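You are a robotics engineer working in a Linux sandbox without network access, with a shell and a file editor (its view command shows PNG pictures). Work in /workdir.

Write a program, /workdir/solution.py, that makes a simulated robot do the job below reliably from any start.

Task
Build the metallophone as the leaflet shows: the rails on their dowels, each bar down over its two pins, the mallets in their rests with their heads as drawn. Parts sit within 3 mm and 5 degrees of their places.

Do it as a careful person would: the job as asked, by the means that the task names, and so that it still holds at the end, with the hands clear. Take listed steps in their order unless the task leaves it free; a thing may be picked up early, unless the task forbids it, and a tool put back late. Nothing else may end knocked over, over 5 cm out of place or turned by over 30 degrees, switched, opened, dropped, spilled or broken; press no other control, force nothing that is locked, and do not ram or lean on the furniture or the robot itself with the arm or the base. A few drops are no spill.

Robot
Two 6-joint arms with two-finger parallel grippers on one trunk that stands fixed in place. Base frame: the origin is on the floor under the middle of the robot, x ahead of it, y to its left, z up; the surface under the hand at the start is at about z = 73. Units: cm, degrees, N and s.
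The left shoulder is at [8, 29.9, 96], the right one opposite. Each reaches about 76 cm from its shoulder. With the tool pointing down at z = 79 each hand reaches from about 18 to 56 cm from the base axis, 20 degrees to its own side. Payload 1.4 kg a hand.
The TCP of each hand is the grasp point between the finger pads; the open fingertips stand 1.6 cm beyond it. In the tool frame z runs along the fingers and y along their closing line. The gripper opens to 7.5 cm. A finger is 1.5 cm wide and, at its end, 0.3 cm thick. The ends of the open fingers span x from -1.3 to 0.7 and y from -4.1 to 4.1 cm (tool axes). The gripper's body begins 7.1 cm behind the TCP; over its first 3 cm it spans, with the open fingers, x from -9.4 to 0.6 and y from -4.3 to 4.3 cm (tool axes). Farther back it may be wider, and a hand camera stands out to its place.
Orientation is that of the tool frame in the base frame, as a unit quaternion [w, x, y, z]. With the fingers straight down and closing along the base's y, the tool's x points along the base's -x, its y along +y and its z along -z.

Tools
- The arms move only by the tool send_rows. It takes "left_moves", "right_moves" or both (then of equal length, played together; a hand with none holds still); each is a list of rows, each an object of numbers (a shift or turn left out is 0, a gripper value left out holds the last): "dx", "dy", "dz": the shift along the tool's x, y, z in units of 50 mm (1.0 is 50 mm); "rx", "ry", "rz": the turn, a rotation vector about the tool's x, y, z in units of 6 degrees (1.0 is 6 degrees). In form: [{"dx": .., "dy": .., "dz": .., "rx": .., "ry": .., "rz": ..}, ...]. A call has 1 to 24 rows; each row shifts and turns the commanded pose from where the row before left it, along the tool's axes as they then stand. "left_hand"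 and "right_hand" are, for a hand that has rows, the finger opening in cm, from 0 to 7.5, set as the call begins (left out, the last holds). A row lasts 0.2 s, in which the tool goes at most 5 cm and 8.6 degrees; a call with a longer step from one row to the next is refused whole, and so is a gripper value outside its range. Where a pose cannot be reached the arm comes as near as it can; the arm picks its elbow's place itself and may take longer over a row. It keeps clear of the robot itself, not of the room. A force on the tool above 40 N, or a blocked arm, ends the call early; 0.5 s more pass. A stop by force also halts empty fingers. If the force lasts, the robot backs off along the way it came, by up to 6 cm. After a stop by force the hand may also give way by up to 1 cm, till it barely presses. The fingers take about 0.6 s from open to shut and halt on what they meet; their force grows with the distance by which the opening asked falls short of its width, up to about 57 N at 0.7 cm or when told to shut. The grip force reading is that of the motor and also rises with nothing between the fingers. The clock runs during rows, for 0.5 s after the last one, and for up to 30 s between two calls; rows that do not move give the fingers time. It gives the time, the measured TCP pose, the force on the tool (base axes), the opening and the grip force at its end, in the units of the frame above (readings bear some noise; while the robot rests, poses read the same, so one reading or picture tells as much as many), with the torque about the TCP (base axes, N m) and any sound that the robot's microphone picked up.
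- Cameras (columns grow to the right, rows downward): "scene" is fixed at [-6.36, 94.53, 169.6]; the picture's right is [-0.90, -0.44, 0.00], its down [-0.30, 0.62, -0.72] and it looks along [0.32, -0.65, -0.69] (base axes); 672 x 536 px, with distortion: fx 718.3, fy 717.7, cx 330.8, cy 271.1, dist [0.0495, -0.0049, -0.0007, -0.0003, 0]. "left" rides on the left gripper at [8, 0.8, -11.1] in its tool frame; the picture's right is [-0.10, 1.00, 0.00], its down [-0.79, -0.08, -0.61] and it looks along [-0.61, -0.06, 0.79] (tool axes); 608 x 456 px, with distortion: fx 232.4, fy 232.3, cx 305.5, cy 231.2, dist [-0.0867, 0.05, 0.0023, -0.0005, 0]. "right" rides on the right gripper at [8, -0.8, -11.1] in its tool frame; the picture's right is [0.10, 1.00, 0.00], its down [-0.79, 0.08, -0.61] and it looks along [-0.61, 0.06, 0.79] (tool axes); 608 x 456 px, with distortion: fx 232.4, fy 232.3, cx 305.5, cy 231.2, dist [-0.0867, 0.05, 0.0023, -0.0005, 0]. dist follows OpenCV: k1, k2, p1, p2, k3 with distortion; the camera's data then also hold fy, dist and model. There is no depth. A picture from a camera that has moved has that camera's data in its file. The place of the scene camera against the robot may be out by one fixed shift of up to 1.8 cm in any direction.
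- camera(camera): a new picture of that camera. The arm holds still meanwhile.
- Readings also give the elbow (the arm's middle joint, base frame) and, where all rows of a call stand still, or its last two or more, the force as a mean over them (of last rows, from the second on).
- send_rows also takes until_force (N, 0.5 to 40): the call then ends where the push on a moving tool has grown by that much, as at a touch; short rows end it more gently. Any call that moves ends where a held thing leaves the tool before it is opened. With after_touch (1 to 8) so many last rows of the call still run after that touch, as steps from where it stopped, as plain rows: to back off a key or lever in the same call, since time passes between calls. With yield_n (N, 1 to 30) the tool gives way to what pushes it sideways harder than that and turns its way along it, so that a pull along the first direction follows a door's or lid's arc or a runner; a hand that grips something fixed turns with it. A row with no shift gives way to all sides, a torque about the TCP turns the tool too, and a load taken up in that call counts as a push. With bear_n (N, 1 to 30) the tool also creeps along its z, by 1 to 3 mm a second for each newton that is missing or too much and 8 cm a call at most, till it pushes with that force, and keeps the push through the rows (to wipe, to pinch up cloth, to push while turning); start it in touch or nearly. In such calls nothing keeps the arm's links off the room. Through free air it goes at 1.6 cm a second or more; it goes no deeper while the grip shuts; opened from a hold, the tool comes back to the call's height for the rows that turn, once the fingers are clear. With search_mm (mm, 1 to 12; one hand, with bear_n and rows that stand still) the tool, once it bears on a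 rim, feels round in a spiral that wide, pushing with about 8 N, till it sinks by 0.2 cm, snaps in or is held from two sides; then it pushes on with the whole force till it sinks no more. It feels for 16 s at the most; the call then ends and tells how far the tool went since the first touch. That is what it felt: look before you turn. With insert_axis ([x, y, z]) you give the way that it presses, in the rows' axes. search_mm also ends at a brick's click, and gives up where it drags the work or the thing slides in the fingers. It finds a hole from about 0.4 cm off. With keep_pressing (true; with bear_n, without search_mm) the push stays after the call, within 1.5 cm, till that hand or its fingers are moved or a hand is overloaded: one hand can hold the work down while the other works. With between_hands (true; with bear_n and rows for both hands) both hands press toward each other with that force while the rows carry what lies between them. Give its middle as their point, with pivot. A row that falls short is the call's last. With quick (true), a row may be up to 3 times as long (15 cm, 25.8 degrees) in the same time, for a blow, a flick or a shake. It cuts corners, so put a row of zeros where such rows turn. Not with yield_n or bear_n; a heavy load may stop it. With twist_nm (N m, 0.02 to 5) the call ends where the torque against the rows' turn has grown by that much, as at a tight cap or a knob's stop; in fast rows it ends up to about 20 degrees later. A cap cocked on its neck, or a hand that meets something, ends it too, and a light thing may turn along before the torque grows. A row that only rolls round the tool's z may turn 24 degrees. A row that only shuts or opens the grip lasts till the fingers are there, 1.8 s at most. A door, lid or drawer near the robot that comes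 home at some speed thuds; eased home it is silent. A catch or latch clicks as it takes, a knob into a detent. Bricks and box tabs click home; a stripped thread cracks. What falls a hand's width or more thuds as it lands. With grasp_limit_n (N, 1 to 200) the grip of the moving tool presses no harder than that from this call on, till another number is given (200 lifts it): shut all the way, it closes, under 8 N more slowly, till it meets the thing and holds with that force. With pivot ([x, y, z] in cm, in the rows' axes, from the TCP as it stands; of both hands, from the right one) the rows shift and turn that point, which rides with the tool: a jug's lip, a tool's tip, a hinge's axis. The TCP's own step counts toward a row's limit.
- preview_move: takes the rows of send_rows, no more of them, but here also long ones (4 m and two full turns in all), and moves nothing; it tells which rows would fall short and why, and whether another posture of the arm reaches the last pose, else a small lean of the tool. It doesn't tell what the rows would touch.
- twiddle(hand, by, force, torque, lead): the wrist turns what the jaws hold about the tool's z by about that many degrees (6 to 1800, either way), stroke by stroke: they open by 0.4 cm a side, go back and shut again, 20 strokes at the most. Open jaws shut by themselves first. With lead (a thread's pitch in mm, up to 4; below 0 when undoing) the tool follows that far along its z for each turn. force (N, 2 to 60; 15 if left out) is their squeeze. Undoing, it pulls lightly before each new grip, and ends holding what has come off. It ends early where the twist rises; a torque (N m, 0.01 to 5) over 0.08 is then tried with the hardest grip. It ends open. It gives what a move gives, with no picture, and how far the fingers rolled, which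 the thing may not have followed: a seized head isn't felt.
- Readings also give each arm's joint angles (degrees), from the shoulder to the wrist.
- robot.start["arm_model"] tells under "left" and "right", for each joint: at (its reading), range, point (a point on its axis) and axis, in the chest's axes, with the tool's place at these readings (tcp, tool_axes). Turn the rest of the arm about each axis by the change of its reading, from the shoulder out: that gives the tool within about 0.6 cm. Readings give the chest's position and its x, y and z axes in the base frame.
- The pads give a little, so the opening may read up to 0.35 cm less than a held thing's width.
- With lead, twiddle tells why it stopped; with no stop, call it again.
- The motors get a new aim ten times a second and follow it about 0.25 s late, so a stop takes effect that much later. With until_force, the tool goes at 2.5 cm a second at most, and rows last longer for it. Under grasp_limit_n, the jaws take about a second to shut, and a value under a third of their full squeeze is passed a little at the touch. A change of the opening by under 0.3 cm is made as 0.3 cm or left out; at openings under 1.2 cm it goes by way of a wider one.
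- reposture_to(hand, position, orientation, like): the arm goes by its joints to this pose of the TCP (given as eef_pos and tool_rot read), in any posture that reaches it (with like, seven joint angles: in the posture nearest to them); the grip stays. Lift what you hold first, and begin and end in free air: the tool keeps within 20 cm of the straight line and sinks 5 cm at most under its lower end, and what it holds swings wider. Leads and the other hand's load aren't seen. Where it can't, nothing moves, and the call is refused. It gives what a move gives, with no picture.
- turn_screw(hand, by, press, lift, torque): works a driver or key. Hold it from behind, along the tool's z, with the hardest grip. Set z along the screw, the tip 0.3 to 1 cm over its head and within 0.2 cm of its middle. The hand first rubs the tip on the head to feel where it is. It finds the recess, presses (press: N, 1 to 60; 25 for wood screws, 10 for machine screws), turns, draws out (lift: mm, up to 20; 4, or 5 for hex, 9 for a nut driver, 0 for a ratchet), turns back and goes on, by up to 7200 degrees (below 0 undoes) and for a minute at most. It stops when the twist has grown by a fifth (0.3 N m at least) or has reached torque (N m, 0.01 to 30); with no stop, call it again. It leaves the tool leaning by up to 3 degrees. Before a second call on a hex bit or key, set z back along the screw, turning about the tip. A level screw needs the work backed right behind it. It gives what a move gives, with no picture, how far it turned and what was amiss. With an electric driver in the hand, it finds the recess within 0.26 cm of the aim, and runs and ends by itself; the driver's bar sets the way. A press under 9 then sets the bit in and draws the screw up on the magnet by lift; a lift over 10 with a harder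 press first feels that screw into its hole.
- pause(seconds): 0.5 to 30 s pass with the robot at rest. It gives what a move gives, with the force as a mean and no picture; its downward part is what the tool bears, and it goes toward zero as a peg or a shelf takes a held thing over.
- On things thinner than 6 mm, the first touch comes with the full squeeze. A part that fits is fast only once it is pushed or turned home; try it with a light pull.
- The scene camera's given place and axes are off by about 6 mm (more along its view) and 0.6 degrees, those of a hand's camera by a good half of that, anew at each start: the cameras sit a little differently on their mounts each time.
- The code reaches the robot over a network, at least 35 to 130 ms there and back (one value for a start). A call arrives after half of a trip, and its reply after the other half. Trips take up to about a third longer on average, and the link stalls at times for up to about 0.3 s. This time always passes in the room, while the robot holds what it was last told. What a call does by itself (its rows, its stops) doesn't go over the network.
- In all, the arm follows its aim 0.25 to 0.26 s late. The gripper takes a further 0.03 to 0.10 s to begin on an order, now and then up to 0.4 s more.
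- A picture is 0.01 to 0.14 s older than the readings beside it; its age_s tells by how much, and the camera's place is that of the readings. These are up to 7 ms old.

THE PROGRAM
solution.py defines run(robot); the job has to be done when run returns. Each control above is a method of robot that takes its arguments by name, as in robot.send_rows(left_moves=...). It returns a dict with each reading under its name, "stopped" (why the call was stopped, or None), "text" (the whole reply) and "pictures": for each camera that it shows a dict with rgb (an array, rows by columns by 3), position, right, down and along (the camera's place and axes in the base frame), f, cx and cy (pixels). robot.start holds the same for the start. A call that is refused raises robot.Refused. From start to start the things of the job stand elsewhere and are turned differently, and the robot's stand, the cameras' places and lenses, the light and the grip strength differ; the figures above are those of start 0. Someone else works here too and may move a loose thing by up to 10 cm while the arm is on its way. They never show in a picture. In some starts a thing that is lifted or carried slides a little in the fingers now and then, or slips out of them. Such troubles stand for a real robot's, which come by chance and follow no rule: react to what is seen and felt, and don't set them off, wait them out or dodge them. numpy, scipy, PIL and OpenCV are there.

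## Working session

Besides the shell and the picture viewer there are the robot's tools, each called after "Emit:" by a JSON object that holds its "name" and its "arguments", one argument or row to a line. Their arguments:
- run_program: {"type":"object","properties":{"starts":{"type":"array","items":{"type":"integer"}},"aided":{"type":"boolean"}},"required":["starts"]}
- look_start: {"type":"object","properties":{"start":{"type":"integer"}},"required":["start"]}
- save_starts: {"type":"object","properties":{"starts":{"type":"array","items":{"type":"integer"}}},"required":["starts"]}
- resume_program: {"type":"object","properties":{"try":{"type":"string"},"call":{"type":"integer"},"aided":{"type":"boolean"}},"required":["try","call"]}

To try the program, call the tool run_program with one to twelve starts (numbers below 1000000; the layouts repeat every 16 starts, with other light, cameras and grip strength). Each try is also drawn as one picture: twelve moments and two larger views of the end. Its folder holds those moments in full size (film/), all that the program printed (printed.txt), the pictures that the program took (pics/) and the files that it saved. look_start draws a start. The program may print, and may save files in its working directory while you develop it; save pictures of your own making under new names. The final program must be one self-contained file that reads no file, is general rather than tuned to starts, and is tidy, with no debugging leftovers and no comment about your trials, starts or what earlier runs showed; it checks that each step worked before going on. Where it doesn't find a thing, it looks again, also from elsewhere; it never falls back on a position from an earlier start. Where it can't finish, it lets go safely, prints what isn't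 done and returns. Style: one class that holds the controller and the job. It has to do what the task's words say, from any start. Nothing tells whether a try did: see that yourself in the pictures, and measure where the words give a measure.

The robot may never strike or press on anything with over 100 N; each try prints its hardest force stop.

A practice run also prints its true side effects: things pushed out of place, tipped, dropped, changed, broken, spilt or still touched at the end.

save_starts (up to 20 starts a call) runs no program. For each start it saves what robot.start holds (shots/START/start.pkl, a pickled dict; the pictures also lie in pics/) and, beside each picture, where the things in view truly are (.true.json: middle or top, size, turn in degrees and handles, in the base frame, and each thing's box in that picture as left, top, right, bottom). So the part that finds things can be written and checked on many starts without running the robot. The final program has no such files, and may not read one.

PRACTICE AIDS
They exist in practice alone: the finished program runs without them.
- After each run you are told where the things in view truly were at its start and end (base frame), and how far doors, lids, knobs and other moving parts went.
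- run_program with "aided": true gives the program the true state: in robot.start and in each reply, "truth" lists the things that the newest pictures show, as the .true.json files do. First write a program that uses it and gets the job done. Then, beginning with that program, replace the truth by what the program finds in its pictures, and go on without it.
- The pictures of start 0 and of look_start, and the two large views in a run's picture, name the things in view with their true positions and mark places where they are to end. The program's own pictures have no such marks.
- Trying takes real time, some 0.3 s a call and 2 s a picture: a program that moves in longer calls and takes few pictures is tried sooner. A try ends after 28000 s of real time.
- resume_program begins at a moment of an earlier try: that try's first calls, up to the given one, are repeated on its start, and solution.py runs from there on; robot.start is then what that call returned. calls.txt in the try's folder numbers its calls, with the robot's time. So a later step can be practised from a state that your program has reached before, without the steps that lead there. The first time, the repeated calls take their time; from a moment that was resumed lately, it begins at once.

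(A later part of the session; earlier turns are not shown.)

```bash
cd /workdir && cat src/d_arms.py src/e_control.py
```

```text
# ---------------------------------------------------------------- hands and arms

SIDES = dict(left=1, right=-1)
DOWN = turn(y=180)
FINGER_FRONT, FINGER_END, WIDEST = 0.66, 1.6, 7.5
# Along a finger: z, the x of its back edge, and its thickness (tool axes).
FINGER = np.array([(1.6, -0.3, 0.24), (0, -1.73, 0.53), (-1.2, -2.48, 0.73), (-3, -3.58, 1.46),
                   (-4.8, -8.0, 2.2), (-6.3, -9.0, 2.7)])
JOINT_LIMITS = np.array([(-100, -80, 28, -87, -80, -117), (100, 110, 170, 87, 80, 117)])
PLATFORM = posed(make_thing('platform', 'robot', [(-7, 17, -43, 43, 78.5, 86, HEAD)]), np.eye(4))


def camera_mount(hand):
    side = SIDES[hand]
    along = unit(np.array([-0.609, -0.0596 * side, 0.791]))
    down = unit(np.cross(along, (-0.0974 * side, 0.9953, 0)))
    return frame(np.c_[np.cross(down, along), down, along], (8, 0.8 * side, -11.1))


def finger_sections(heights):
    return [np.interp(-heights, -FINGER[:, 0], FINGER[:, i]) for i in (1, 2)]


def finger_edges(tool, opening):
    """The outlines of both fingers as their own camera sees them, dark against what is behind."""
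    rows = []
    for side in (1, -1):
        z = np.linspace(1.3, -4.5, 36)
        outer = np.c_[np.full_like(z, FINGER_FRONT), side * (opening / 2 + finger_sections(z)[1]), z]
        z = np.linspace(-2.8, 1.2, 30)
        inner = np.c_[finger_sections(z)[0], np.full_like(z, side * opening / 2), z]
        rows += [np.c_[line, side * unit(np.gradient(line, axis=0))] for line in (outer, inner)]
    rows = np.vstack(rows)
    return SimpleNamespace(points=apply(tool, rows[:, :3]), along=rows[:, 3:] @ tool[:3, :3].T,
                           change=np.tile(unit(-np.ones(3)), (len(rows), 1)))


def hand_shadow(view, tool, opening):
    """The pixels that the hand itself covers."""
    mask = np.zeros(view.hidden.shape, np.uint8)
    pieces = [[(x, side * (opening / 2 + y), z) for z, back, thick in pair
               for x in (back, FINGER_FRONT) for y in (0, thick)]
              for side in (1, -1) for pair in zip(FINGER, FINGER[1:])]
    for piece in pieces + [grid((-9.4, 0.8), (-6.3, 6.3), (-5.4, -12.5))]:
        cv2.fillConvexPoly(mask, cv2.convexHull(project(view, apply(tool, piece)).astype(np.int32)), 1)
    return cv2.dilate(mask, np.ones((7, 7))) > 0


def platform_shadow(view, camera):
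    """The pixels that the platform under the arms covers, for a camera at this pose in the base frame."""
    height, width = view.hidden.shape
    pixels = (grid(range(2, height, 4), range(2, width, 4))[:, ::-1] - view.middle) / view.focal
    rays = cv2.undistortPoints(pixels[:, None], np.eye(3), np.array(view.dist))[:, 0]
    owner = cast([PLATFORM], camera[:3, 3], np.c_[rays, np.ones(len(rays))] @ camera[:3, :3].T)[3]
    return cv2.resize(np.uint8(owner == 0).reshape(len(range(2, height, 4)), -1), (width, height)) > 0


def hand_points(opening):
    """Points on the fingers, the gripper's body, the camera and the wrist, each with the room it needs."""
    rows = []
    heights = np.array([1.6, 1.2, 0.7, 0.2, -0.5, -1.2, -2, -3, -4, -4.8, -6])
    for z, back, thick in zip(heights, *finger_sections(heights)):
        across = np.linspace(back, FINGER_FRONT, int((FINGER_FRONT - back) / (0.4 if z > -1 else 0.8)) + 2)
        for side in (1, -1):
            rows.append(grid(across, side * (opening / 2 + np.array([0, thick])), [z], [0.06 * (1.6 - z)]))
    rows.append(grid(np.linspace(-9.4, 0.7, 7), np.linspace(-6.2, 6.2, 9), (-7, -10), [0.9]))
    rows.append(grid((-7.5, -4.4, -1.3), (-3, 0, 3), (-13, -17, -21), [1.5]))
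    rows.append(grid((7, 8.7, 10.4), (-2.4, -0.8, 0.8, 2.4), (-10.4, -12, -14), [0.9]))
    return np.vstack(rows)


def room(points, things):
    """The least distance of these points (x, y, z, room needed) from the things, less their room."""
    least = (points[:, 2] + 0.9 - points[:, 3]).min()
    for thing in things:
        local = apply(inv(thing.pose), points[:, :3])
        near = ((local > thing.solids[..., 0].min(0) - 3) & (local < thing.solids[..., 1].max(0) + 3)).all(1)
        if near.any():
            out = np.abs(local[near, None] - thing.solids.mean(2)) - np.ptp(thing.solids, axis=2) / 2
            distance = norm(np.maximum(out, 0), axis=2) + np.minimum(out.max(2), 0)
            least = min(least, (distance.min(1) - points[near, 3]).min())
    return least


def beyond_board(points):
    """How far these points dip into the space around the board where other things may stand."""
    x, y, z = points[:, :3].T
    return max(0, (np.minimum(2 * (x - 18), 27) - z).max(), (np.minimum(2 * (np.abs(y) - 41), 7) - z).max())


def load_points(part):
    """Points all over a part, in its own frame, each with the room it needs."""
    return np.vstack([grid(*[np.linspace(a, b, int((b - a) / 0.9) + 2) for a, b in solid], [0])
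                      for solid in part.solids])


def placed(pose, points):
    return np.c_[apply(pose, points[:, :3]), points[:, 3]]


def fingertips_down(pitch):
    """The tool with the lowest corner of its fingertips at the origin, leaning about its closing line."""
    return shift(z=0.48 * np.sin(np.radians(abs(pitch)))) @ turn(y=-pitch) @ DOWN @ shift(-0.18, 0, -FINGER_END)


def make_way(tool, width, cost=0, flush=False):
    """A way to set the hand on a part: the tool's pose in the part's frame, the width between the fingers,
    a cost, and whether the tips feel for the ground."""
    return SimpleNamespace(tool=tool, width=width, cost=cost, flush=flush)


def present_way(arm):
    return make_way(inv(arm.grip), span(arm.load, inv(arm.grip)))


def ways_to_grasp(part, quarter=0):
    """The ways for a part that lies rolled over by so many quarter turns."""
    ways, thickness = [], part.section[1]
    middle = shift(z=thickness / 2) @ turn(x=-90 * quarter)

    def add(tool, cost, flush=False):
        ways.append(make_way(tool, span(part, tool), cost + lean, flush))

    for pitch, flip in itertools.product(range(-40, 55, 5), (0, 180)):
        tips = fingertips_down(pitch)
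        lean = 0.03 * abs(pitch - 10) + 1.5 * (pitch < 0) + 0.025 * max(0, pitch - 25) ** 2
        if part.kind == 'rail' and not quarter:
            for pins in range(-2, 3):
                add(level(pins * PIN_PITCH, 0, FELT_TOP + 0.15, flip + 90) @ tips, 0.6 * pins ** 2)
        elif part.kind == 'mallet':
            for along, roll, depth in itertools.product((2, 0, 4, -2), range(-40, 41, 10), (0.6, 0.3)):
                add(level(along, 0, 0, flip) @ turn(x=roll) @ shift(z=-depth) @ tips,
                    0.3 * abs(along - 2) + 1.5 * (depth < 0.5) + 2 * (flip == 0))
        else:
            end = min(part.half - 0.9, 6)
            for along in (0, -1, 1, -2.2, 2.2, -3.5, 3.5, -end, end):
                aside = 0.8 * abs(along) + 8 * (abs(along) == end)
                if quarter % 2 == 0:
                    add(middle @ level(along, 0, -thickness / 2, flip) @ tips, aside + 1, flush=True)
                for roll in range(-24, 25, 3) if along == 0 else (-12, 0, 12):
                    depth = 0.2 if quarter % 2 else np.interp(abs(roll), (0, 12, 21, 24), (0.55, 0.75, 0.75, 0.67))
                    add(middle @ level(along, 0, 0, flip) @ turn(x=roll) @ shift(z=-depth) @ tips,
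                        aside + 0.008 * roll ** 2 + 1.5 * max(0, abs(roll) - 15))
    return ways


def ways_to_drag(bar):
    """The ways to stand the shut fingertips on a bar as it lies."""
    section = apply(bar.pose, grid([0], (-1.1, 1.1), (0, BAR_TOP)))
    top = inv(bar.pose) @ level(*section.mean(0)[:2], section[:, 2].max(), heading(bar.pose))
    return [make_way(top @ turn(z=yaw) @ fingertips_down(pitch), 0, 0.1 * abs(pitch))
            for yaw, pitch in grid(range(0, 360, 30), range(-20, 41, 10))]


def by_faces(part, tool):
    """Whether a tool at this pose in the part's frame closes on the part's top and underside."""
    return part.kind != 'mallet' and abs(tool[2, 1]) > 0.7


def span(part, tool):
    """How wide the part is between the fingers of a tool at this pose in the part's frame."""
    return part.section[1] if by_faces(part, tool) else part.width


def gripped(part, tool):
    """The part's pose in the tool's frame once the fingers have shut: they draw its faces flat against them."""
    middle = shift(z=part.section[1] / 2)
    askew = np.degrees(np.arctan(tool[1, 1] / tool[2, 1])) if by_faces(part, tool) else 0
    return inv(tool) @ middle @ turn(x=-askew) @ inv(middle)


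def links(hand, joints):
    """The frames of the six joints, each with its axis, and the tool's pose in the base frame."""
    swing, shoulder, elbow, wrist, lean, roll = joints
    steps = [shift(6, 30 * SIDES[hand], 96) @ turn(z=swing), shift(2) @ turn(y=shoulder),
             shift(z=26.4) @ turn(y=elbow - 90), shift(24.5, 0, 6) @ turn(y=wrist - 90),
             shift(z=-7.41) @ turn(x=lean), DOWN @ turn(z=roll), shift(4.4, 0, 16.63)]
    *frames, tool = itertools.accumulate(steps, np.matmul)
    return list(zip(frames, (2, 1, 1, 1, 0, 2))), tool


def tool_at(hand, joints):
    return links(hand, joints)[1]


def joints_at(hand, tools):
    """The joint angles for one or many poses of the tool in the base frame; nan beyond reach."""
    axes = tools[..., :3, :3]
    wrist = tools[..., :3, 3] - axes @ (4.4, 0, 16.63) - (6, 30 * SIDES[hand], 96)
    swing = np.arctan2(wrist[..., 1], wrist[..., 0])
    cos, sin = np.cos(swing)[..., None], np.sin(swing)[..., None]
    ahead, aside = cos * axes[..., 0, :] + sin * axes[..., 1, :], cos * axes[..., 1, :] - sin * axes[..., 0, :]
    slope = np.arctan2(-ahead[..., 2], -axes[..., 2, 2])
    out = np.hypot(wrist[..., 0], wrist[..., 1]) - 2 + 7.41 * np.sin(slope)
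    up = wrist[..., 2] + 7.41 * np.cos(slope)
    forearm = np.hypot(24.5, 6)
    cosine = (out ** 2 + up ** 2 - 26.4 ** 2 - forearm ** 2) / (2 * 26.4 * forearm)
    bend = np.arccos(np.where(np.abs(cosine) <= 1, cosine, np.nan))
    shoulder = np.arctan2(out, up) - np.arctan2(forearm * np.sin(bend), 26.4 + forearm * np.cos(bend))
    elbow = bend + np.arctan2(6, 24.5)
    return np.degrees(np.stack([swing, shoulder, elbow, slope + np.pi - shoulder - elbow,
                                np.arcsin(np.clip(aside[..., 2], -1, 1)),
                                np.arctan2(aside[..., 0], aside[..., 1])], -1))


def leeway(joints):
    """By how many degrees the joints keep off their limits; far below zero beyond reach."""
    gaps = np.minimum(joints - JOINT_LIMITS[0], JOINT_LIMITS[1] - joints) / (1, 1, 1.8, 1, 1, 1)
    return np.nan_to_num(gaps, nan=-99).min(-1)


def error_sources(hand, joints):
    """How the tool moves, in its own axes, with each joint and with a twist of the arm's base."""
    frames, tool = links(hand, joints)
    back = inv(tool)
    local = [(back @ pose, axis) for pose, axis in frames]
    by_joint = np.array([np.r_[np.cross(pose[:3, 3], pose[:3, axis]), pose[:3, axis]] for pose, axis in local]).T
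    base = back @ shift(6, 30 * SIDES[hand], 96)
    axes = base[:3, :3]
    return by_joint, np.block([[axes, np.cross(base[:3, 3], axes.T).T], [np.zeros((3, 3)), axes]])


def error_kernel(some, others):
    """The covariance between the reading errors of an arm at two lists of moments."""
    def gather(moments):
        return (np.array([getattr(m, key) for m in moments]) for key in ('joints', 'way', 'by_joint', 'by_base'))
    (joints, way, by_joint, by_base), (joints2, way2, by_joint2, by_base2) = gather(some), gather(others)
    alike = np.exp(-0.5 * (((joints[:, None] - joints2) / (40, 35, 45, 45, 40, 70)) ** 2).sum(2))
    recent = np.exp(-np.abs(way[:, None] - way2) / 25)
    variance = np.radians(1) ** 2 * (np.array([0.8, 0.8, 0.8, 1.5, 1.5, 2]) ** 2
                                     + (0.35 ** 2 * alike + 0.15 ** 2 * recent)[..., None])
    kernel = (np.einsum('iak,ijk,jbk->iajb', by_joint, variance, by_joint2)
              + np.einsum('iak,kl,jbl->iajb', by_base, spread(0.8, 0.8), by_base2, optimize=True)
              + spread(0.5, 2.2)[None, :, None] + np.einsum('ij,ab->iajb', alike, spread(0.08, 0.15)))
    return kernel.reshape(6 * len(some), -1)


# ---------------------------------------------------------------- the controller and the job

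PALETTE = [TABLE, BOARD, WOOD, DARK, (98, 62, 25), (53, 33, 14), FELT, HEAD, (235, 228, 210),
           *BAR_COLOURS.values()]
STOPOVER_COST = 8
FRICTION = np.array([0.17, 0.45, 0.35, 0.4, 0.25, 0.25])     # degrees by which each joint trails its aim


class Metallophone:
    def __init__(self, robot):
        self.robot = robot
        self.arms = [SimpleNamespace(hand=hand, mount=camera_mount(hand), joints=None, way=0.0, moments=[],
                                     calibration=0, arrivals=0, parked=True, load=None, grip=None)
                     for hand in SIDES]
        self.take_in(robot.start)
        self.start_afresh()
        self.board, self.box = make_board(), make_box()
        self.board.pose = np.eye(4)
        self.rails = [make_rail('rail') for _ in range(2)]
        self.bars = [make_bar(index, name) for index, name in enumerate(BAR_COLOURS)]
        self.mallets = [make_mallet('mallet') for _ in range(2)]
        self.parts = self.rails + self.bars + self.mallets
        self.hindrances = {}
        self.anchor = np.eye(4)         # the board's frame in the base frame

    # ---- readings, and what they truly mean

    def take_in(self, reply):
        for arm in self.arms:
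            w, *xyz = reply[arm.hand + '_tool_rot']
            arm.read = frame(Rotation.from_quat([*xyz, w]).as_matrix(), reply[arm.hand + '_eef_pos'])
            arm.opening = reply[arm.hand + '_width']
            angles, side = reply[arm.hand + '_joint angles'], SIDES[arm.hand]
            coarse = np.array([-side * angles[0], angles[1], angles[3], angles[4], side * (angles[5] - 90),
                               -side * angles[6]])
            fine = joints_at(arm.hand, arm.read)
            joints = fine if np.abs(fine - coarse).max() < 2 else coarse
            arm.way += 0 if arm.joints is None else np.abs(joints - arm.joints).sum()
            arm.joints = joints

    def moment(self, arm, joints, **more):
        by_joint, by_base = error_sources(arm.hand, joints)
        return SimpleNamespace(joints=joints, way=arm.way, by_joint=by_joint, by_base=by_base, **more)

    def learn(self, arm, tool, cover):
        """Notes where a picture showed the tool to be, and fits the errors of the readings anew."""
        noise = cover + spread(0.01, 0.02)
        arm.moments = arm.moments[-80:] + [self.moment(arm, arm.joints, read=arm.read, tool=tool, noise=noise)]
        if sum(len(other.moments) for other in self.arms) <= 8:
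            self.settle_anchor()
        for other in self.arms:
            if other.moments:
                kernel = error_kernel(other.moments, other.moments)
                for i, moment in enumerate(other.moments):
                    kernel[6 * i:6 * i + 6, 6 * i:6 * i + 6] += moment.noise
                other.precision = inv(kernel)
< truncated lines 294-486 >
... self.arms)
        return [thing for thing in [self.board, self.box] + self.parts
                if thing.pose is not None and not any(thing is other for other in but)]

    def picture(self, arm):
        tool = self.tool(arm)
        view = make_view(self.robot.camera(camera=arm.hand)['pictures'][arm.hand], None)
        if arm.opening > WIDEST - 0.2 and arm.calibration < 0.85:
            self.calibrate(arm, view)
        view.pose = tool @ arm.mount
        view.screens = [posed(arm.load, tool @ arm.grip)] if arm.load else []
        view.hidden = hand_shadow(view, tool, arm.opening) | platform_shadow(view, self.anchor @ view.pose)
        return view

    def locate(self, arm, view, things, slack=0.0):
        """Finds from these things where the camera truly stood. Tells whether that worked."""
        tool = view.pose @ inv(arm.mount)
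        doubt = 1.5 * self.reading_error(arm, arm.joints)[1] + spread(0.1 + slack, 0.2 + slack)
        fit = match_things(view, things, view.screens, tool, doubt)
        if not fit or fit.met.sum() < 80:
            return False
        fixed = fit.met[fit.edges.owner < 2]
        expected = norm(fit.twist[:3]) < 0.4 and norm(fit.twist[3:]) < np.radians(1)
        if fit.score < (0.5 if expected else 0.6) and (fixed.sum() < 80 or fixed.mean() < 0.58):
            return False
        view.pose = inv(fit.move) @ view.pose
        self.learn(arm, view.pose @ inv(arm.mount), fit.cover)
        return True

    def follow_box(self, view, things):
        """Notes where a picture shows the box, with what is seated on it: it may have been moved."""
        built = [thing for thing in things if thing is self.box or thing.seated]
        others = [thing for thing in things if thing is not self.box and not thing.seated] + view.screens
        searches = [(np.eye(4), 0.05, 0.15), (np.eye(4), 0.5, 1.5), (np.eye(4), 3, 5)]
        searches += [(turn(z=way) @ shift(7) @ turn(z=-way), 2.5, 6) for way in range(0, 360, 45)]
        best = None
        for away, cm, degrees in searches:
            doubt = spread(np.array([cm, cm, 0.001]), np.array([0.001, 0.001, degrees]))
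            fit = match_things(view, [posed(thing, away @ thing.pose) for thing in built], others,
                               away @ self.box.pose, doubt)
            if not fit or len(fit.met) < (400 if away[:3, 3].any() else 170):
                if not best:
                    break
            elif not best or fit.score > max(best.score + 0.1, 0.6):
                best, best.move = fit, fit.move @ away
            if best.score > 0.55:
                for thing in [self.box] + [part for part in self.parts if part.seated]:
                    thing.pose = best.move @ thing.pose
                return best

    def orient(self, arm, view, *but):
        """Finds where the camera and the box stood, trusting all but these things. Tells whether that worked."""
        things = self.standing(*but)
        view.screens += [thing for thing in but if thing.pose is not None]
        located = self.locate(arm, view, things)
        self.follow_box(view, things)
        return located or any(self.locate(arm, view, things, slack) for slack in (0.2, 1))

    def look(self, arm, *but):
        """A picture whose camera's true place is known, or None."""
        view = self.picture(arm)
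        return view if self.orient(arm, view, *but) else None

    def calibrate(self, arm, view):
        """Finds from the outlines of the open fingers how the camera sits on the hand."""
        own = SimpleNamespace(**{**vars(view), 'pose': camera_mount(arm.hand), 'hidden': view.hidden & False})
        fit = match(own, lambda move: finger_edges(move, arm.opening), own.pose,
                    spread(np.array([0.25, 0.25, 0.45]), 0.2))
        if fit and fit.score > max(arm.calibration, 0.5):
            mount = inv(fit.move) @ own.pose
            for moment in arm.moments:
                moment.tool = moment.tool @ arm.mount @ inv(mount)
            arm.mount, arm.calibration = mount, fit.score

    def find_board(self, arm, view):
        """Searches a picture for the board, and sets the board's frame by it."""
        view.pose = arm.read @ arm.mount
        rgb, seen = plan_view(view, (0, -70), (90, 140), 73.9, 1.0)
        evidence = seen * (2 * likeness(rgb, BOARD, [TABLE, HEAD, (60, 40, 28)]) - 1)
        for _, x, y, yaw in best_fits(evidence, (0, -70), 1.0, oblong(17, 39, 3), 52, np.arange(-40, 41, 4), 3):
            self.anchor = level(x, y, 73.9, yaw)
            view.pose = self.tool(arm) @ arm.mount
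            if self.locate(arm, view, [self.board, self.box], slack=1.0):
                return True
        return False

    def survey(self):
        """Finds the board, and on it as many of the parts as the first pictures show."""
        self.box.pose = shift(5.8)
        for x, y, pitch in ((26, 18, 20), (30, 14, 5), (22, 30, 30), (34, 25, 25)):
            for arm in self.arms:
                joints = joints_at(arm.hand, shift(x, y * SIDES[arm.hand], 103) @ turn(y=-pitch) @ DOWN)
                self.play(arm, self.sweep(arm, self.asked(arm), joints, 4), opening=WIDEST, rest=1)
                arm.parked = False
            if any(self.find_board(arm, self.picture(arm)) for arm in self.arms):
                break
        else:
            return False
        views = [self.look_at(np.array([x, y * SIDES[arm.hand], 1]), arm, pitch=0)
                 for arm in self.arms for x, y in ((-10, 15), (7, 25))]
        for part in self.parts:
            fits = best_first(fit for view in views if view for fit in self.guesses(view, part, rolls=[0]))
            if fits and fits[0].merit > 0.85:
                part.pose = self.settled(fits[0].view, part, fits[0], reach=3)
        return True

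    def look_at(self, point, arm=None, pitch=10, yaw=0, unlike=()):
        """A picture of this point from above, from elsewhere than these pictures if that can be; or None."""
        choices, hand = [], hand_points(WIDEST)
        for arm, lean, swing in itertools.product([arm] if arm else self.arms, range(-30, 61, 10), range(-75, 76, 25)):
            tool = (shift(*point) @ turn(z=yaw + swing) @ turn(y=-lean) @ DOWN
                    @ shift(*np.array([7.8, 0, -25.9]) - arm.mount[:3, 3]))
            joints = joints_at(arm.hand, self.anchor @ tool)
            if (leeway(joints) > 3 and tool[2, 3] > 9 and not beyond_board(placed(tool, hand))
                    and self.off_platform(tool, hand) > 1.5):
                hidden = sum(not self.in_view(arm, tool, [point - (nearer, 0, 0)]) for nearer in (0, 3, 6))
                alike = sum(max(0, 1 - norm((tool @ arm.mount - view.pose)[:3, 3]) / 18) for view in unlike)
                choices.append((abs(lean - pitch) + 0.6 * abs(swing) + 0.2 * abs(joints[0]) + 25 * hidden
                                + 100 * alike, arm, tool))
        for _, arm, tool in sorted(choices, key=lambda choice: choice[0])[:2]:
            if self.travel(arm, self.within_reach(arm, tool), WIDEST):
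                return self.look(arm)

    # ---- finding the parts

    def balanced(self, view):
        """The picture in the colours that the kit has in white light, going by the bare wood."""
        if not hasattr(view, 'gain'):
            points = grid(np.arange(-16, 17, 1.0), np.arange(-38, 39, 1.0), [0])
            points = points[in_sight(view, project(view, points))]
            colours = cast(self.standing(), view.pose[:3, 3], unit(points - view.pose[:3, 3]))[2]
            bare = (colours == BOARD).all(1) | (colours == WOOD).all(1)
            view.gain = 1 if bare.sum() < 20 else np.median(
                colours[bare] / (read(view.rgb, project(view, points[bare])[None])[0] + 1), axis=0)
        return SimpleNamespace(**{**vars(view), 'rgb': view.rgb * np.float32(view.gain)})

    def inspect(self, view, part, pose, doubt, pivot=None):
        """Fits a part to a picture near this pose, within the doubt about its own axes or the pivot's.
        Gives the fit, with the pose found, or None."""
        fit = match_things(view, [posed(part, pose)], self.standing(part), pose if pivot is None else pivot, doubt)
        if fit:
            fit.pose = fit.move @ pose
        return fit

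    def colouring(self, view, part, pose):
        """How well a picture shows the part's colour at this pose (0 to 1); 0 if much of it is hidden."""
        if part.kind == 'mallet':
            points, colour = grid(np.linspace(8.7, 9.4, 4), np.linspace(-0.35, 0.35, 4), [0]), HEAD
        else:
            length, width, height, colour = part.patch
            points = grid(np.linspace(0.4 - length, length - 0.4, 30), (-0.6 * width, 0.6 * width), [height])
        points, eye = apply(pose, points), view.pose[:3, 3]
        pixels = project(view, points)
        shown = in_sight(view, pixels) & (cast(self.standing(part), eye, points - eye)[0] > 0.98)
        if shown.mean() < 0.55:
            return 0
        return likeness(read(self.balanced(view).rgb, pixels[None]), colour, PALETTE)[0, shown].mean()

    def judge(self, view, part, pose, doubt):
        """A fit of a part with its merit, for its edges, for its ends, pins and holes, and for its colour.
        None if the colour isn't seen there, or if the part's twin lies there."""
        fit = self.inspect(view, part, pose, doubt)
        colour = self.colouring(view, part, fit.pose) if fit else 0
        twins = [other for other in self.standing(part) if other.name == part.name]
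        if colour > 0.25 and room(placed(fit.pose, load_points(part)), twins) > -0.3:
            details = fit.met[np.abs(fit.edges.along @ fit.pose[:3, 0]) < 0.999]
            oddity = np.interp(abs(banking(fit.pose)), (5, 20, 70, 85), (0, 0.04, 0.04, 0.02))
            fit.merit = 0.5 * fit.score + 0.5 * details.sum() / (len(details) + 3) + 0.2 * colour - oddity
            fit.view = view
            return fit

    def candidates(self, view, part, height):
        """Places (x, y, yaw) in the plane at this height where a picture may show the part."""
        corner, step = (-32, -54), 0.3
        rgb, seen = plan_view(self.balanced(view), corner, (62, 108), height, step)
        if part.kind == 'mallet':
            heads = best_fits(seen * likeness(rgb, HEAD, PALETTE), corner, step, oblong(0.8, 0.8, 0.8), 3, [0], 4)
            return [(*apply(level(x, y, 0, yaw), (-9.05, 0, 0))[:2], yaw) for score, x, y, _ in heads if score > 0.2
                    for yaw in shaft_directions(view, (x, y, height))]
        length, width, _, colour = part.patch
        found = best_fits(seen * likeness(rgb, colour, PALETTE), corner, step, oblong(length, width, 0.8), length + 2,
                          np.arange(0, 180, 3), 3)
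        return [place for score, *place in found if score > 0.22]

    def guesses(self, view, part, rolls=(0, 90, -90, 30, -30, 60, -60)):
        """Fits of a part wherever a picture may show it, flat or rolled over; the best first."""
        eye, others, fits = view.pose[:3, 3], self.standing(part), []
        top, rolls = ((0, 0, 0), [0]) if part.kind == 'mallet' else ((0, 0, part.patch[2]), rolls)
        for height in (1.4, 5):
            for (x, y, yaw), roll in itertools.product(self.candidates(view, part, height), rolls):
                ray = np.array([x, y, height]) - eye
                for _ in range(3):
                    pose = lying(part, x, y, yaw, others, roll)
                    x, y, _ = eye + ray * (apply(pose, top)[2] - eye[2]) / ray[2]
                sight = np.r_[unit(ray) @ pose[:3, :3], 0, 0, 0]
                doubt = spread(np.array([0.6, 0.3, 0.4 if roll else 0.1]), np.array([8 if roll % 90 else 3, 3, 2.5]))
                fits.append(self.judge(view, part, pose, doubt + 0.5 * np.outer(sight, sight)))
            if any(fit and fit.merit > 0.95 for fit in fits):
                break
        return best_first(fits)

    def agreed(self, part, guess, views):
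        """A guess, fitted to the picture that it comes from and to the one of these that best bears it out.
        Its merit is the mean in the two."""
        pairs = []
        for view in views:
            second = view is not guess.view and self.judge(view, part, guess.pose, 6 * guess.cover + spread(0.12, 1.5))
            first = second and self.judge(guess.view, part, second.pose, spread(0.04, 0.3))
            if first:
                second.merit = (first.merit + second.merit) / 2
                pairs.append(second)
        return max(pairs, key=lambda fit: fit.merit, default=None)

    def settled(self, view, part, fit, reach=0.5):
        """The pose of a fit, set down on what is under it if that is near and the picture agrees."""
        roll = 90 * quarters(part, fit.pose)
        rest = lying(part, *fit.pose[:2, 3], heading(fit.pose), self.standing(part), roll)
        doubt = spread(np.array([0.4, 0.4, 0.01]), np.array([0.05, 0.05, 1.5]))
        resting = (np.abs(bearings(part, rest) - bearings(part, fit.pose)).max() < reach
                   and self.inspect(view, part, rest, doubt, rest @ turn(x=-roll)))
        sunken = fit.pose[2, 3] < rest[2, 3] and abs(banking(fit.pose) - roll) < 8
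        pose = resting.pose if resting and resting.score > fit.score - (0.2 if sunken else 0.04) else fit.pose
        return lettered(view, part, pose) if part.kind == 'bar' else pose

    def find(self, part):
        """Looks for a part where it was last, then all over the board and beside it, until two pictures
        agree on its pose. Tells whether it was found."""
        last = np.eye(4) if part.pose is None else part.pose
        part.pose, part.searches = None, part.searches + 1
        spots = grid((-10, 7), (-30, -10, 10, 30), [1])
        spots = list(spots[np.argsort(norm(spots[:, :2] - last[:2, 3], axis=1))])
        spots = [np.r_[last[:2, 3], 1]] * 3 + spots + [spot * (2, 1.4, 1) for spot in spots]
        views, guesses, found = [], [], []
        while spots and len(views) < 24:
            view = self.look_at(spots.pop(0), yaw=30 * (part.searches % 3 - 1), unlike=views[-3:])
            if not view:
                continue
            new = self.guesses(view, part) + [self.judge(view, part, last, spread(0.3, 2))]
            new = [guess for guess in best_first(new)[:5] if guess.merit > 0.65]
            found = best_first(found + [self.agreed(part, guess, views) for guess in new]
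                               + [self.agreed(part, guess, [view]) for guess in guesses[:8]])
            if found and found[0].merit > max(0.86 - 0.012 * len(views), 0.76):
                break
            if new and new[0].merit > max([0.75] + [guess.merit for guess in guesses]):
                spots.insert(0, np.r_[new[0].pose[:2, 3], 1])
            views, guesses = views + [view], best_first(guesses + new)
        if found and found[0].merit > 0.72:
            part.pose = self.settled(found[0].view, part, found[0])
        return part.pose is not None
```

```bash
cd /workdir && sed -n 48,250p src/e_control.py
```

```text
        arm.moments = arm.moments[-80:] + [self.moment(arm, arm.joints, read=arm.read, tool=tool, noise=noise)]
        if sum(len(other.moments) for other in self.arms) <= 8:
            self.settle_anchor()
        for other in self.arms:
            if other.moments:
                kernel = error_kernel(other.moments, other.moments)
                for i, moment in enumerate(other.moments):
                    kernel[6 * i:6 * i + 6, 6 * i:6 * i + 6] += moment.noise
                other.precision = inv(kernel)
                other.weights = other.precision @ np.concatenate(
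                    [twist(inv(m.read) @ self.anchor @ m.tool) for m in other.moments])

    def settle_anchor(self):
        """Puts the board, level, where the readings agree best with the pictures."""
        star = np.vstack([np.eye(3), -np.eye(3)]) * 8
        moments = [moment for arm in self.arms for moment in arm.moments]
        seen, told = (np.vstack([apply(getattr(m, key), star) for m in moments]) for key in ('tool', 'read'))
        a, b = ((points - points.mean(0))[:, :2] @ (1, 1j) for points in (seen, told))
        self.anchor = shift(*told.mean(0)) @ turn(z=np.angle(np.vdot(a, b), deg=True)) @ shift(*-seen.mean(0))

    def reading_error(self, arm, joints):
        """The motion from the tool's pose as read to its true pose at these joints, and its covariance."""
        here = [self.moment(arm, joints)]
        if not arm.moments:
            return np.eye(4), error_kernel(here, here)
        link = error_kernel(here, arm.moments)
        return motion(link @ arm.weights), error_kernel(here, here) - link @ arm.precision @ link.T

    def tool(self, arm):
        return inv(self.anchor) @ arm.read @ self.reading_error(arm, arm.joints)[0]

    def aim(self, arm, tool):
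        """The joints that truly bring the tool to this pose; nan beyond reach."""
        joints = arm.joints
        for _ in range(3):
            found = joints_at(arm.hand, self.anchor @ tool @ inv(self.reading_error(arm, joints)[0]))
            if np.isnan(found).any():
                found[1:4] = (70, 30, 80)
                joints, found = found, np.full(6, np.nan)
            else:
                joints = found
        return found

    # ---- moving

    def start_afresh(self):
        """Takes the arms to be told to stay where they are, as they are after a stop."""
        for arm in self.arms:
            arm.sent = arm.read

    def play(self, arm, poses, opening=None, rest=0, **options):
        """Sends the tool through these poses (as read, one for each row). Tells whether it got there."""
        rows = []
        for pose in poses:
            whole = twist(inv(arm.sent) @ pose)
            count = int(max(norm(whole[:3]) / 4.8, norm(whole[3:]) / np.radians(8.3))) + 1
            marks = [motion(whole * i / count) for i in range(count + 1)]
            for a, b in zip(marks, marks[1:]):
                step = twist(inv(a) @ b) / np.repeat([5, np.radians(6)], 3)
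                rows.append(dict(zip(('dx', 'dy', 'dz', 'rx', 'ry', 'rz'), step.tolist())))
            arm.sent = pose
        rows += [{}] * rest
        if opening is not None:
            options[arm.hand + '_hand'] = float(opening)
        for first in range(0, len(rows), 24):
            reply = self.robot.send_rows(**{arm.hand + '_moves': rows[first:first + 24]}, **options)
            self.take_in(reply)
            if reply['stopped'] or 'out of reach' in reply['text']:
                self.start_afresh()
                return False
        return True

    def sweep(self, arm, start, end, pace):
        """Poses that lead from the joints start to the joints end, eased at both ends: the tool turns
        as the joints do, and goes straight as far as the arm's reach lets it."""
        a, b = tool_at(arm.hand, start), tool_at(arm.hand, end)
        count = int(1.5 * max(norm(b[:3, 3] - a[:3, 3]) / pace, np.abs(end - start).max() / 8)) + 1
        poses = []
        for share in 0.5 - 0.5 * np.cos(np.pi * np.arange(1, count + 1) / count):
            swung = tool_at(arm.hand, start + share * (end - start))
            straight = frame(swung[:3, :3], a[:3, 3] + share * (b[:3, 3] - a[:3, 3]))
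            fits = leeway(joints_at(arm.hand, straight)) > min(1, leeway(start), leeway(end))
            poses.append(straight if fits else swung)
        return poses

    def asked(self, arm):
        """The joints that the arm was last told to take."""
        joints = joints_at(arm.hand, arm.sent)
        return arm.joints if np.isnan(joints).any() else joints

    def go(self, arm, tools, pace=3.5, **options):
        """Moves the tool through these true poses. Tells whether it got there."""
        joints = [self.asked(arm)] + [self.aim(arm, tool) for tool in tools]
        if (leeway(np.array(joints[1:])) < -1).any():
            return False
        arm.arrivals = 0
        return self.play(arm, [pose for a, b in zip(joints, joints[1:]) for pose in self.sweep(arm, a, b, pace)],
                         **options)

    def come_down(self, arm, tool, **options):
        """Comes down to this true pose from above. Each joint arrives from a known side, so that its
        friction and play can be allowed for; what is still amiss is made up for the next time."""
        end = self.aim(arm, tool)
        travel = end - self.aim(arm, shift(z=1) @ tool)
        if np.isnan(travel).any() or leeway(end) < -1:
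            return False
        if not arm.arrivals:
            arm.sides = np.where(travel > -0.03, 1, -1)
        lead = arm.sides * np.maximum(arm.sides * travel + FRICTION, 2 * FRICTION + 0.4)
        poses = [tool_at(arm.hand, end + arm.sides * FRICTION - share * lead) for share in (1, 1, 0.65, 0.3, 0.1, 0)]
        if not self.play(arm, poses, rest=1, **options):
            return False
        arm.arrivals += 1
        amiss = twist(inv(tool_at(arm.hand, end)) @ arm.read)
        if norm(amiss[:3]) < 1.5:
            arm.sent = arm.sent @ motion(max(0.85 / arm.arrivals, 0.35) * amiss)
        return True

    def nudge(self, arm, move, pace=0.25, circling=0.0, **options):
        """Goes on by this small motion from where the tool stands, in small circles if asked."""
        tool, start = self.tool(arm), self.asked(arm)
        travel = self.aim(arm, move @ tool) - self.aim(arm, tool)
        if np.isnan(travel).any():
            return False
        count = 20 if circling else int(norm((move @ tool - tool)[:3, 3]) / pace) + 1
        poses = []
        for row in range(1, count + 1):
            radius = circling * min(1, row / 3, (count - row) / 5)
            poses.append(shift(radius * np.cos(row * np.pi / 4), radius * np.sin(row * np.pi / 4))
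                         @ tool_at(arm.hand, start + travel * row / count))
        return self.play(arm, poses, rest=1, **options)

    def sink(self, arm, depth, **options):
        return self.nudge(arm, shift(z=-depth), **options)

    def within_reach(self, arm, tool):
        """This pose, leant about the TCP and drawn in as far as the arm needs to hold it with ease."""
        outward = unit(np.r_[(tool[:3, 3] - apply(inv(self.anchor), (6, 30 * SIDES[arm.hand], 96)))[:2], 0])
        for step in range(16):
            lean = turn(*2 * step * np.cross(outward, (0, 0, 1)))
            eased = frame((lean @ tool)[:3, :3], tool[:3, 3] - 0.15 * step * outward)
            if leeway(self.aim(arm, eased)) > 2:
                return eased
        return tool

    def bulk(self, arm):
        """Points on the hand and on what it holds, in the tool's frame."""
        points = hand_points(arm.opening)
        return np.vstack([points, placed(arm.grip, load_points(arm.load))]) if arm.load else points

    def off_platform(self, tool, points):
        """The room between these points, which ride with the tool, and the platform under the arms."""
        return room(placed(self.anchor @ tool, points), [PLATFORM])

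    def in_view(self, arm, tool, points):
        """Whether the hand's camera sees these points past the platform."""
        eye = (self.anchor @ tool @ arm.mount)[:3, 3]
        depth = cast([PLATFORM], eye, apply(self.anchor, points) - eye)[0]
        return (depth > 1).all()

    def transfer(self, arm, tool, opening=None):
        """Goes up, across and down to this pose, no higher than it takes to clear what is in the way."""
        start, bulk, things = self.tool(arm), self.bulk(arm), self.standing()
        wanted = min(1.5, self.off_platform(start, bulk), self.off_platform(tool, bulk)) - 0.2
        for height in np.arange(3 if arm.load else 9, 18, 1.5):
            ends = [self.within_reach(arm, shift(z=max(0, height - placed(pose, bulk)[:, 2].min())) @ pose)
                    for pose in (start, tool)]
            joints = [self.aim(arm, pose) for pose in ends]
            if np.isnan(joints).any():
                return False
            error = self.reading_error(arm, np.mean(joints, axis=0))[0]
            path = [inv(self.anchor) @ pose @ error for pose in self.sweep(arm, *joints, 3)]
            if all(room(placed(pose, bulk), things) > 1 and self.off_platform(pose, bulk) > wanted for pose in path):
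                break
        if opening is not None and start[2, 3] < ends[0][2, 3] - 1:
            if not self.go(arm, ends[:1]):
                return False
            ends = ends[1:]
        arrived = self.go(arm, ends + [tool], pace=2.5 if arm.load else 4, opening=opening, rest=1)
        if norm(twist(inv(arm.sent) @ arm.read) * (1, 1, 1, 20, 20, 20)) > 1.3:
            arm.sent = arm.read
        return arrived

    def travel(self, arm, tool, opening=None):
        """Gets the other hand out of the way, and takes this one to a pose."""
        for other in self.arms:
            if other is not arm:
                self.park(other)
        arm.parked = False
        return self.transfer(arm, tool, opening)

    def park(self, arm):
        """Takes the hand up and aside."""
        if not arm.parked:
            away = inv(self.anchor) @ shift(26, 40 * SIDES[arm.hand], 98) @ turn(y=-10) @ DOWN
            arm.parked = self.transfer(arm, away)

    # ---- looking

    def standing(self, *but):
        """The things whose places are known, less these and what the hands hold."""
        but += tuple(arm.load for arm in self.arms)
        return [thing for thing in [self.board, self.box] + self.parts
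```

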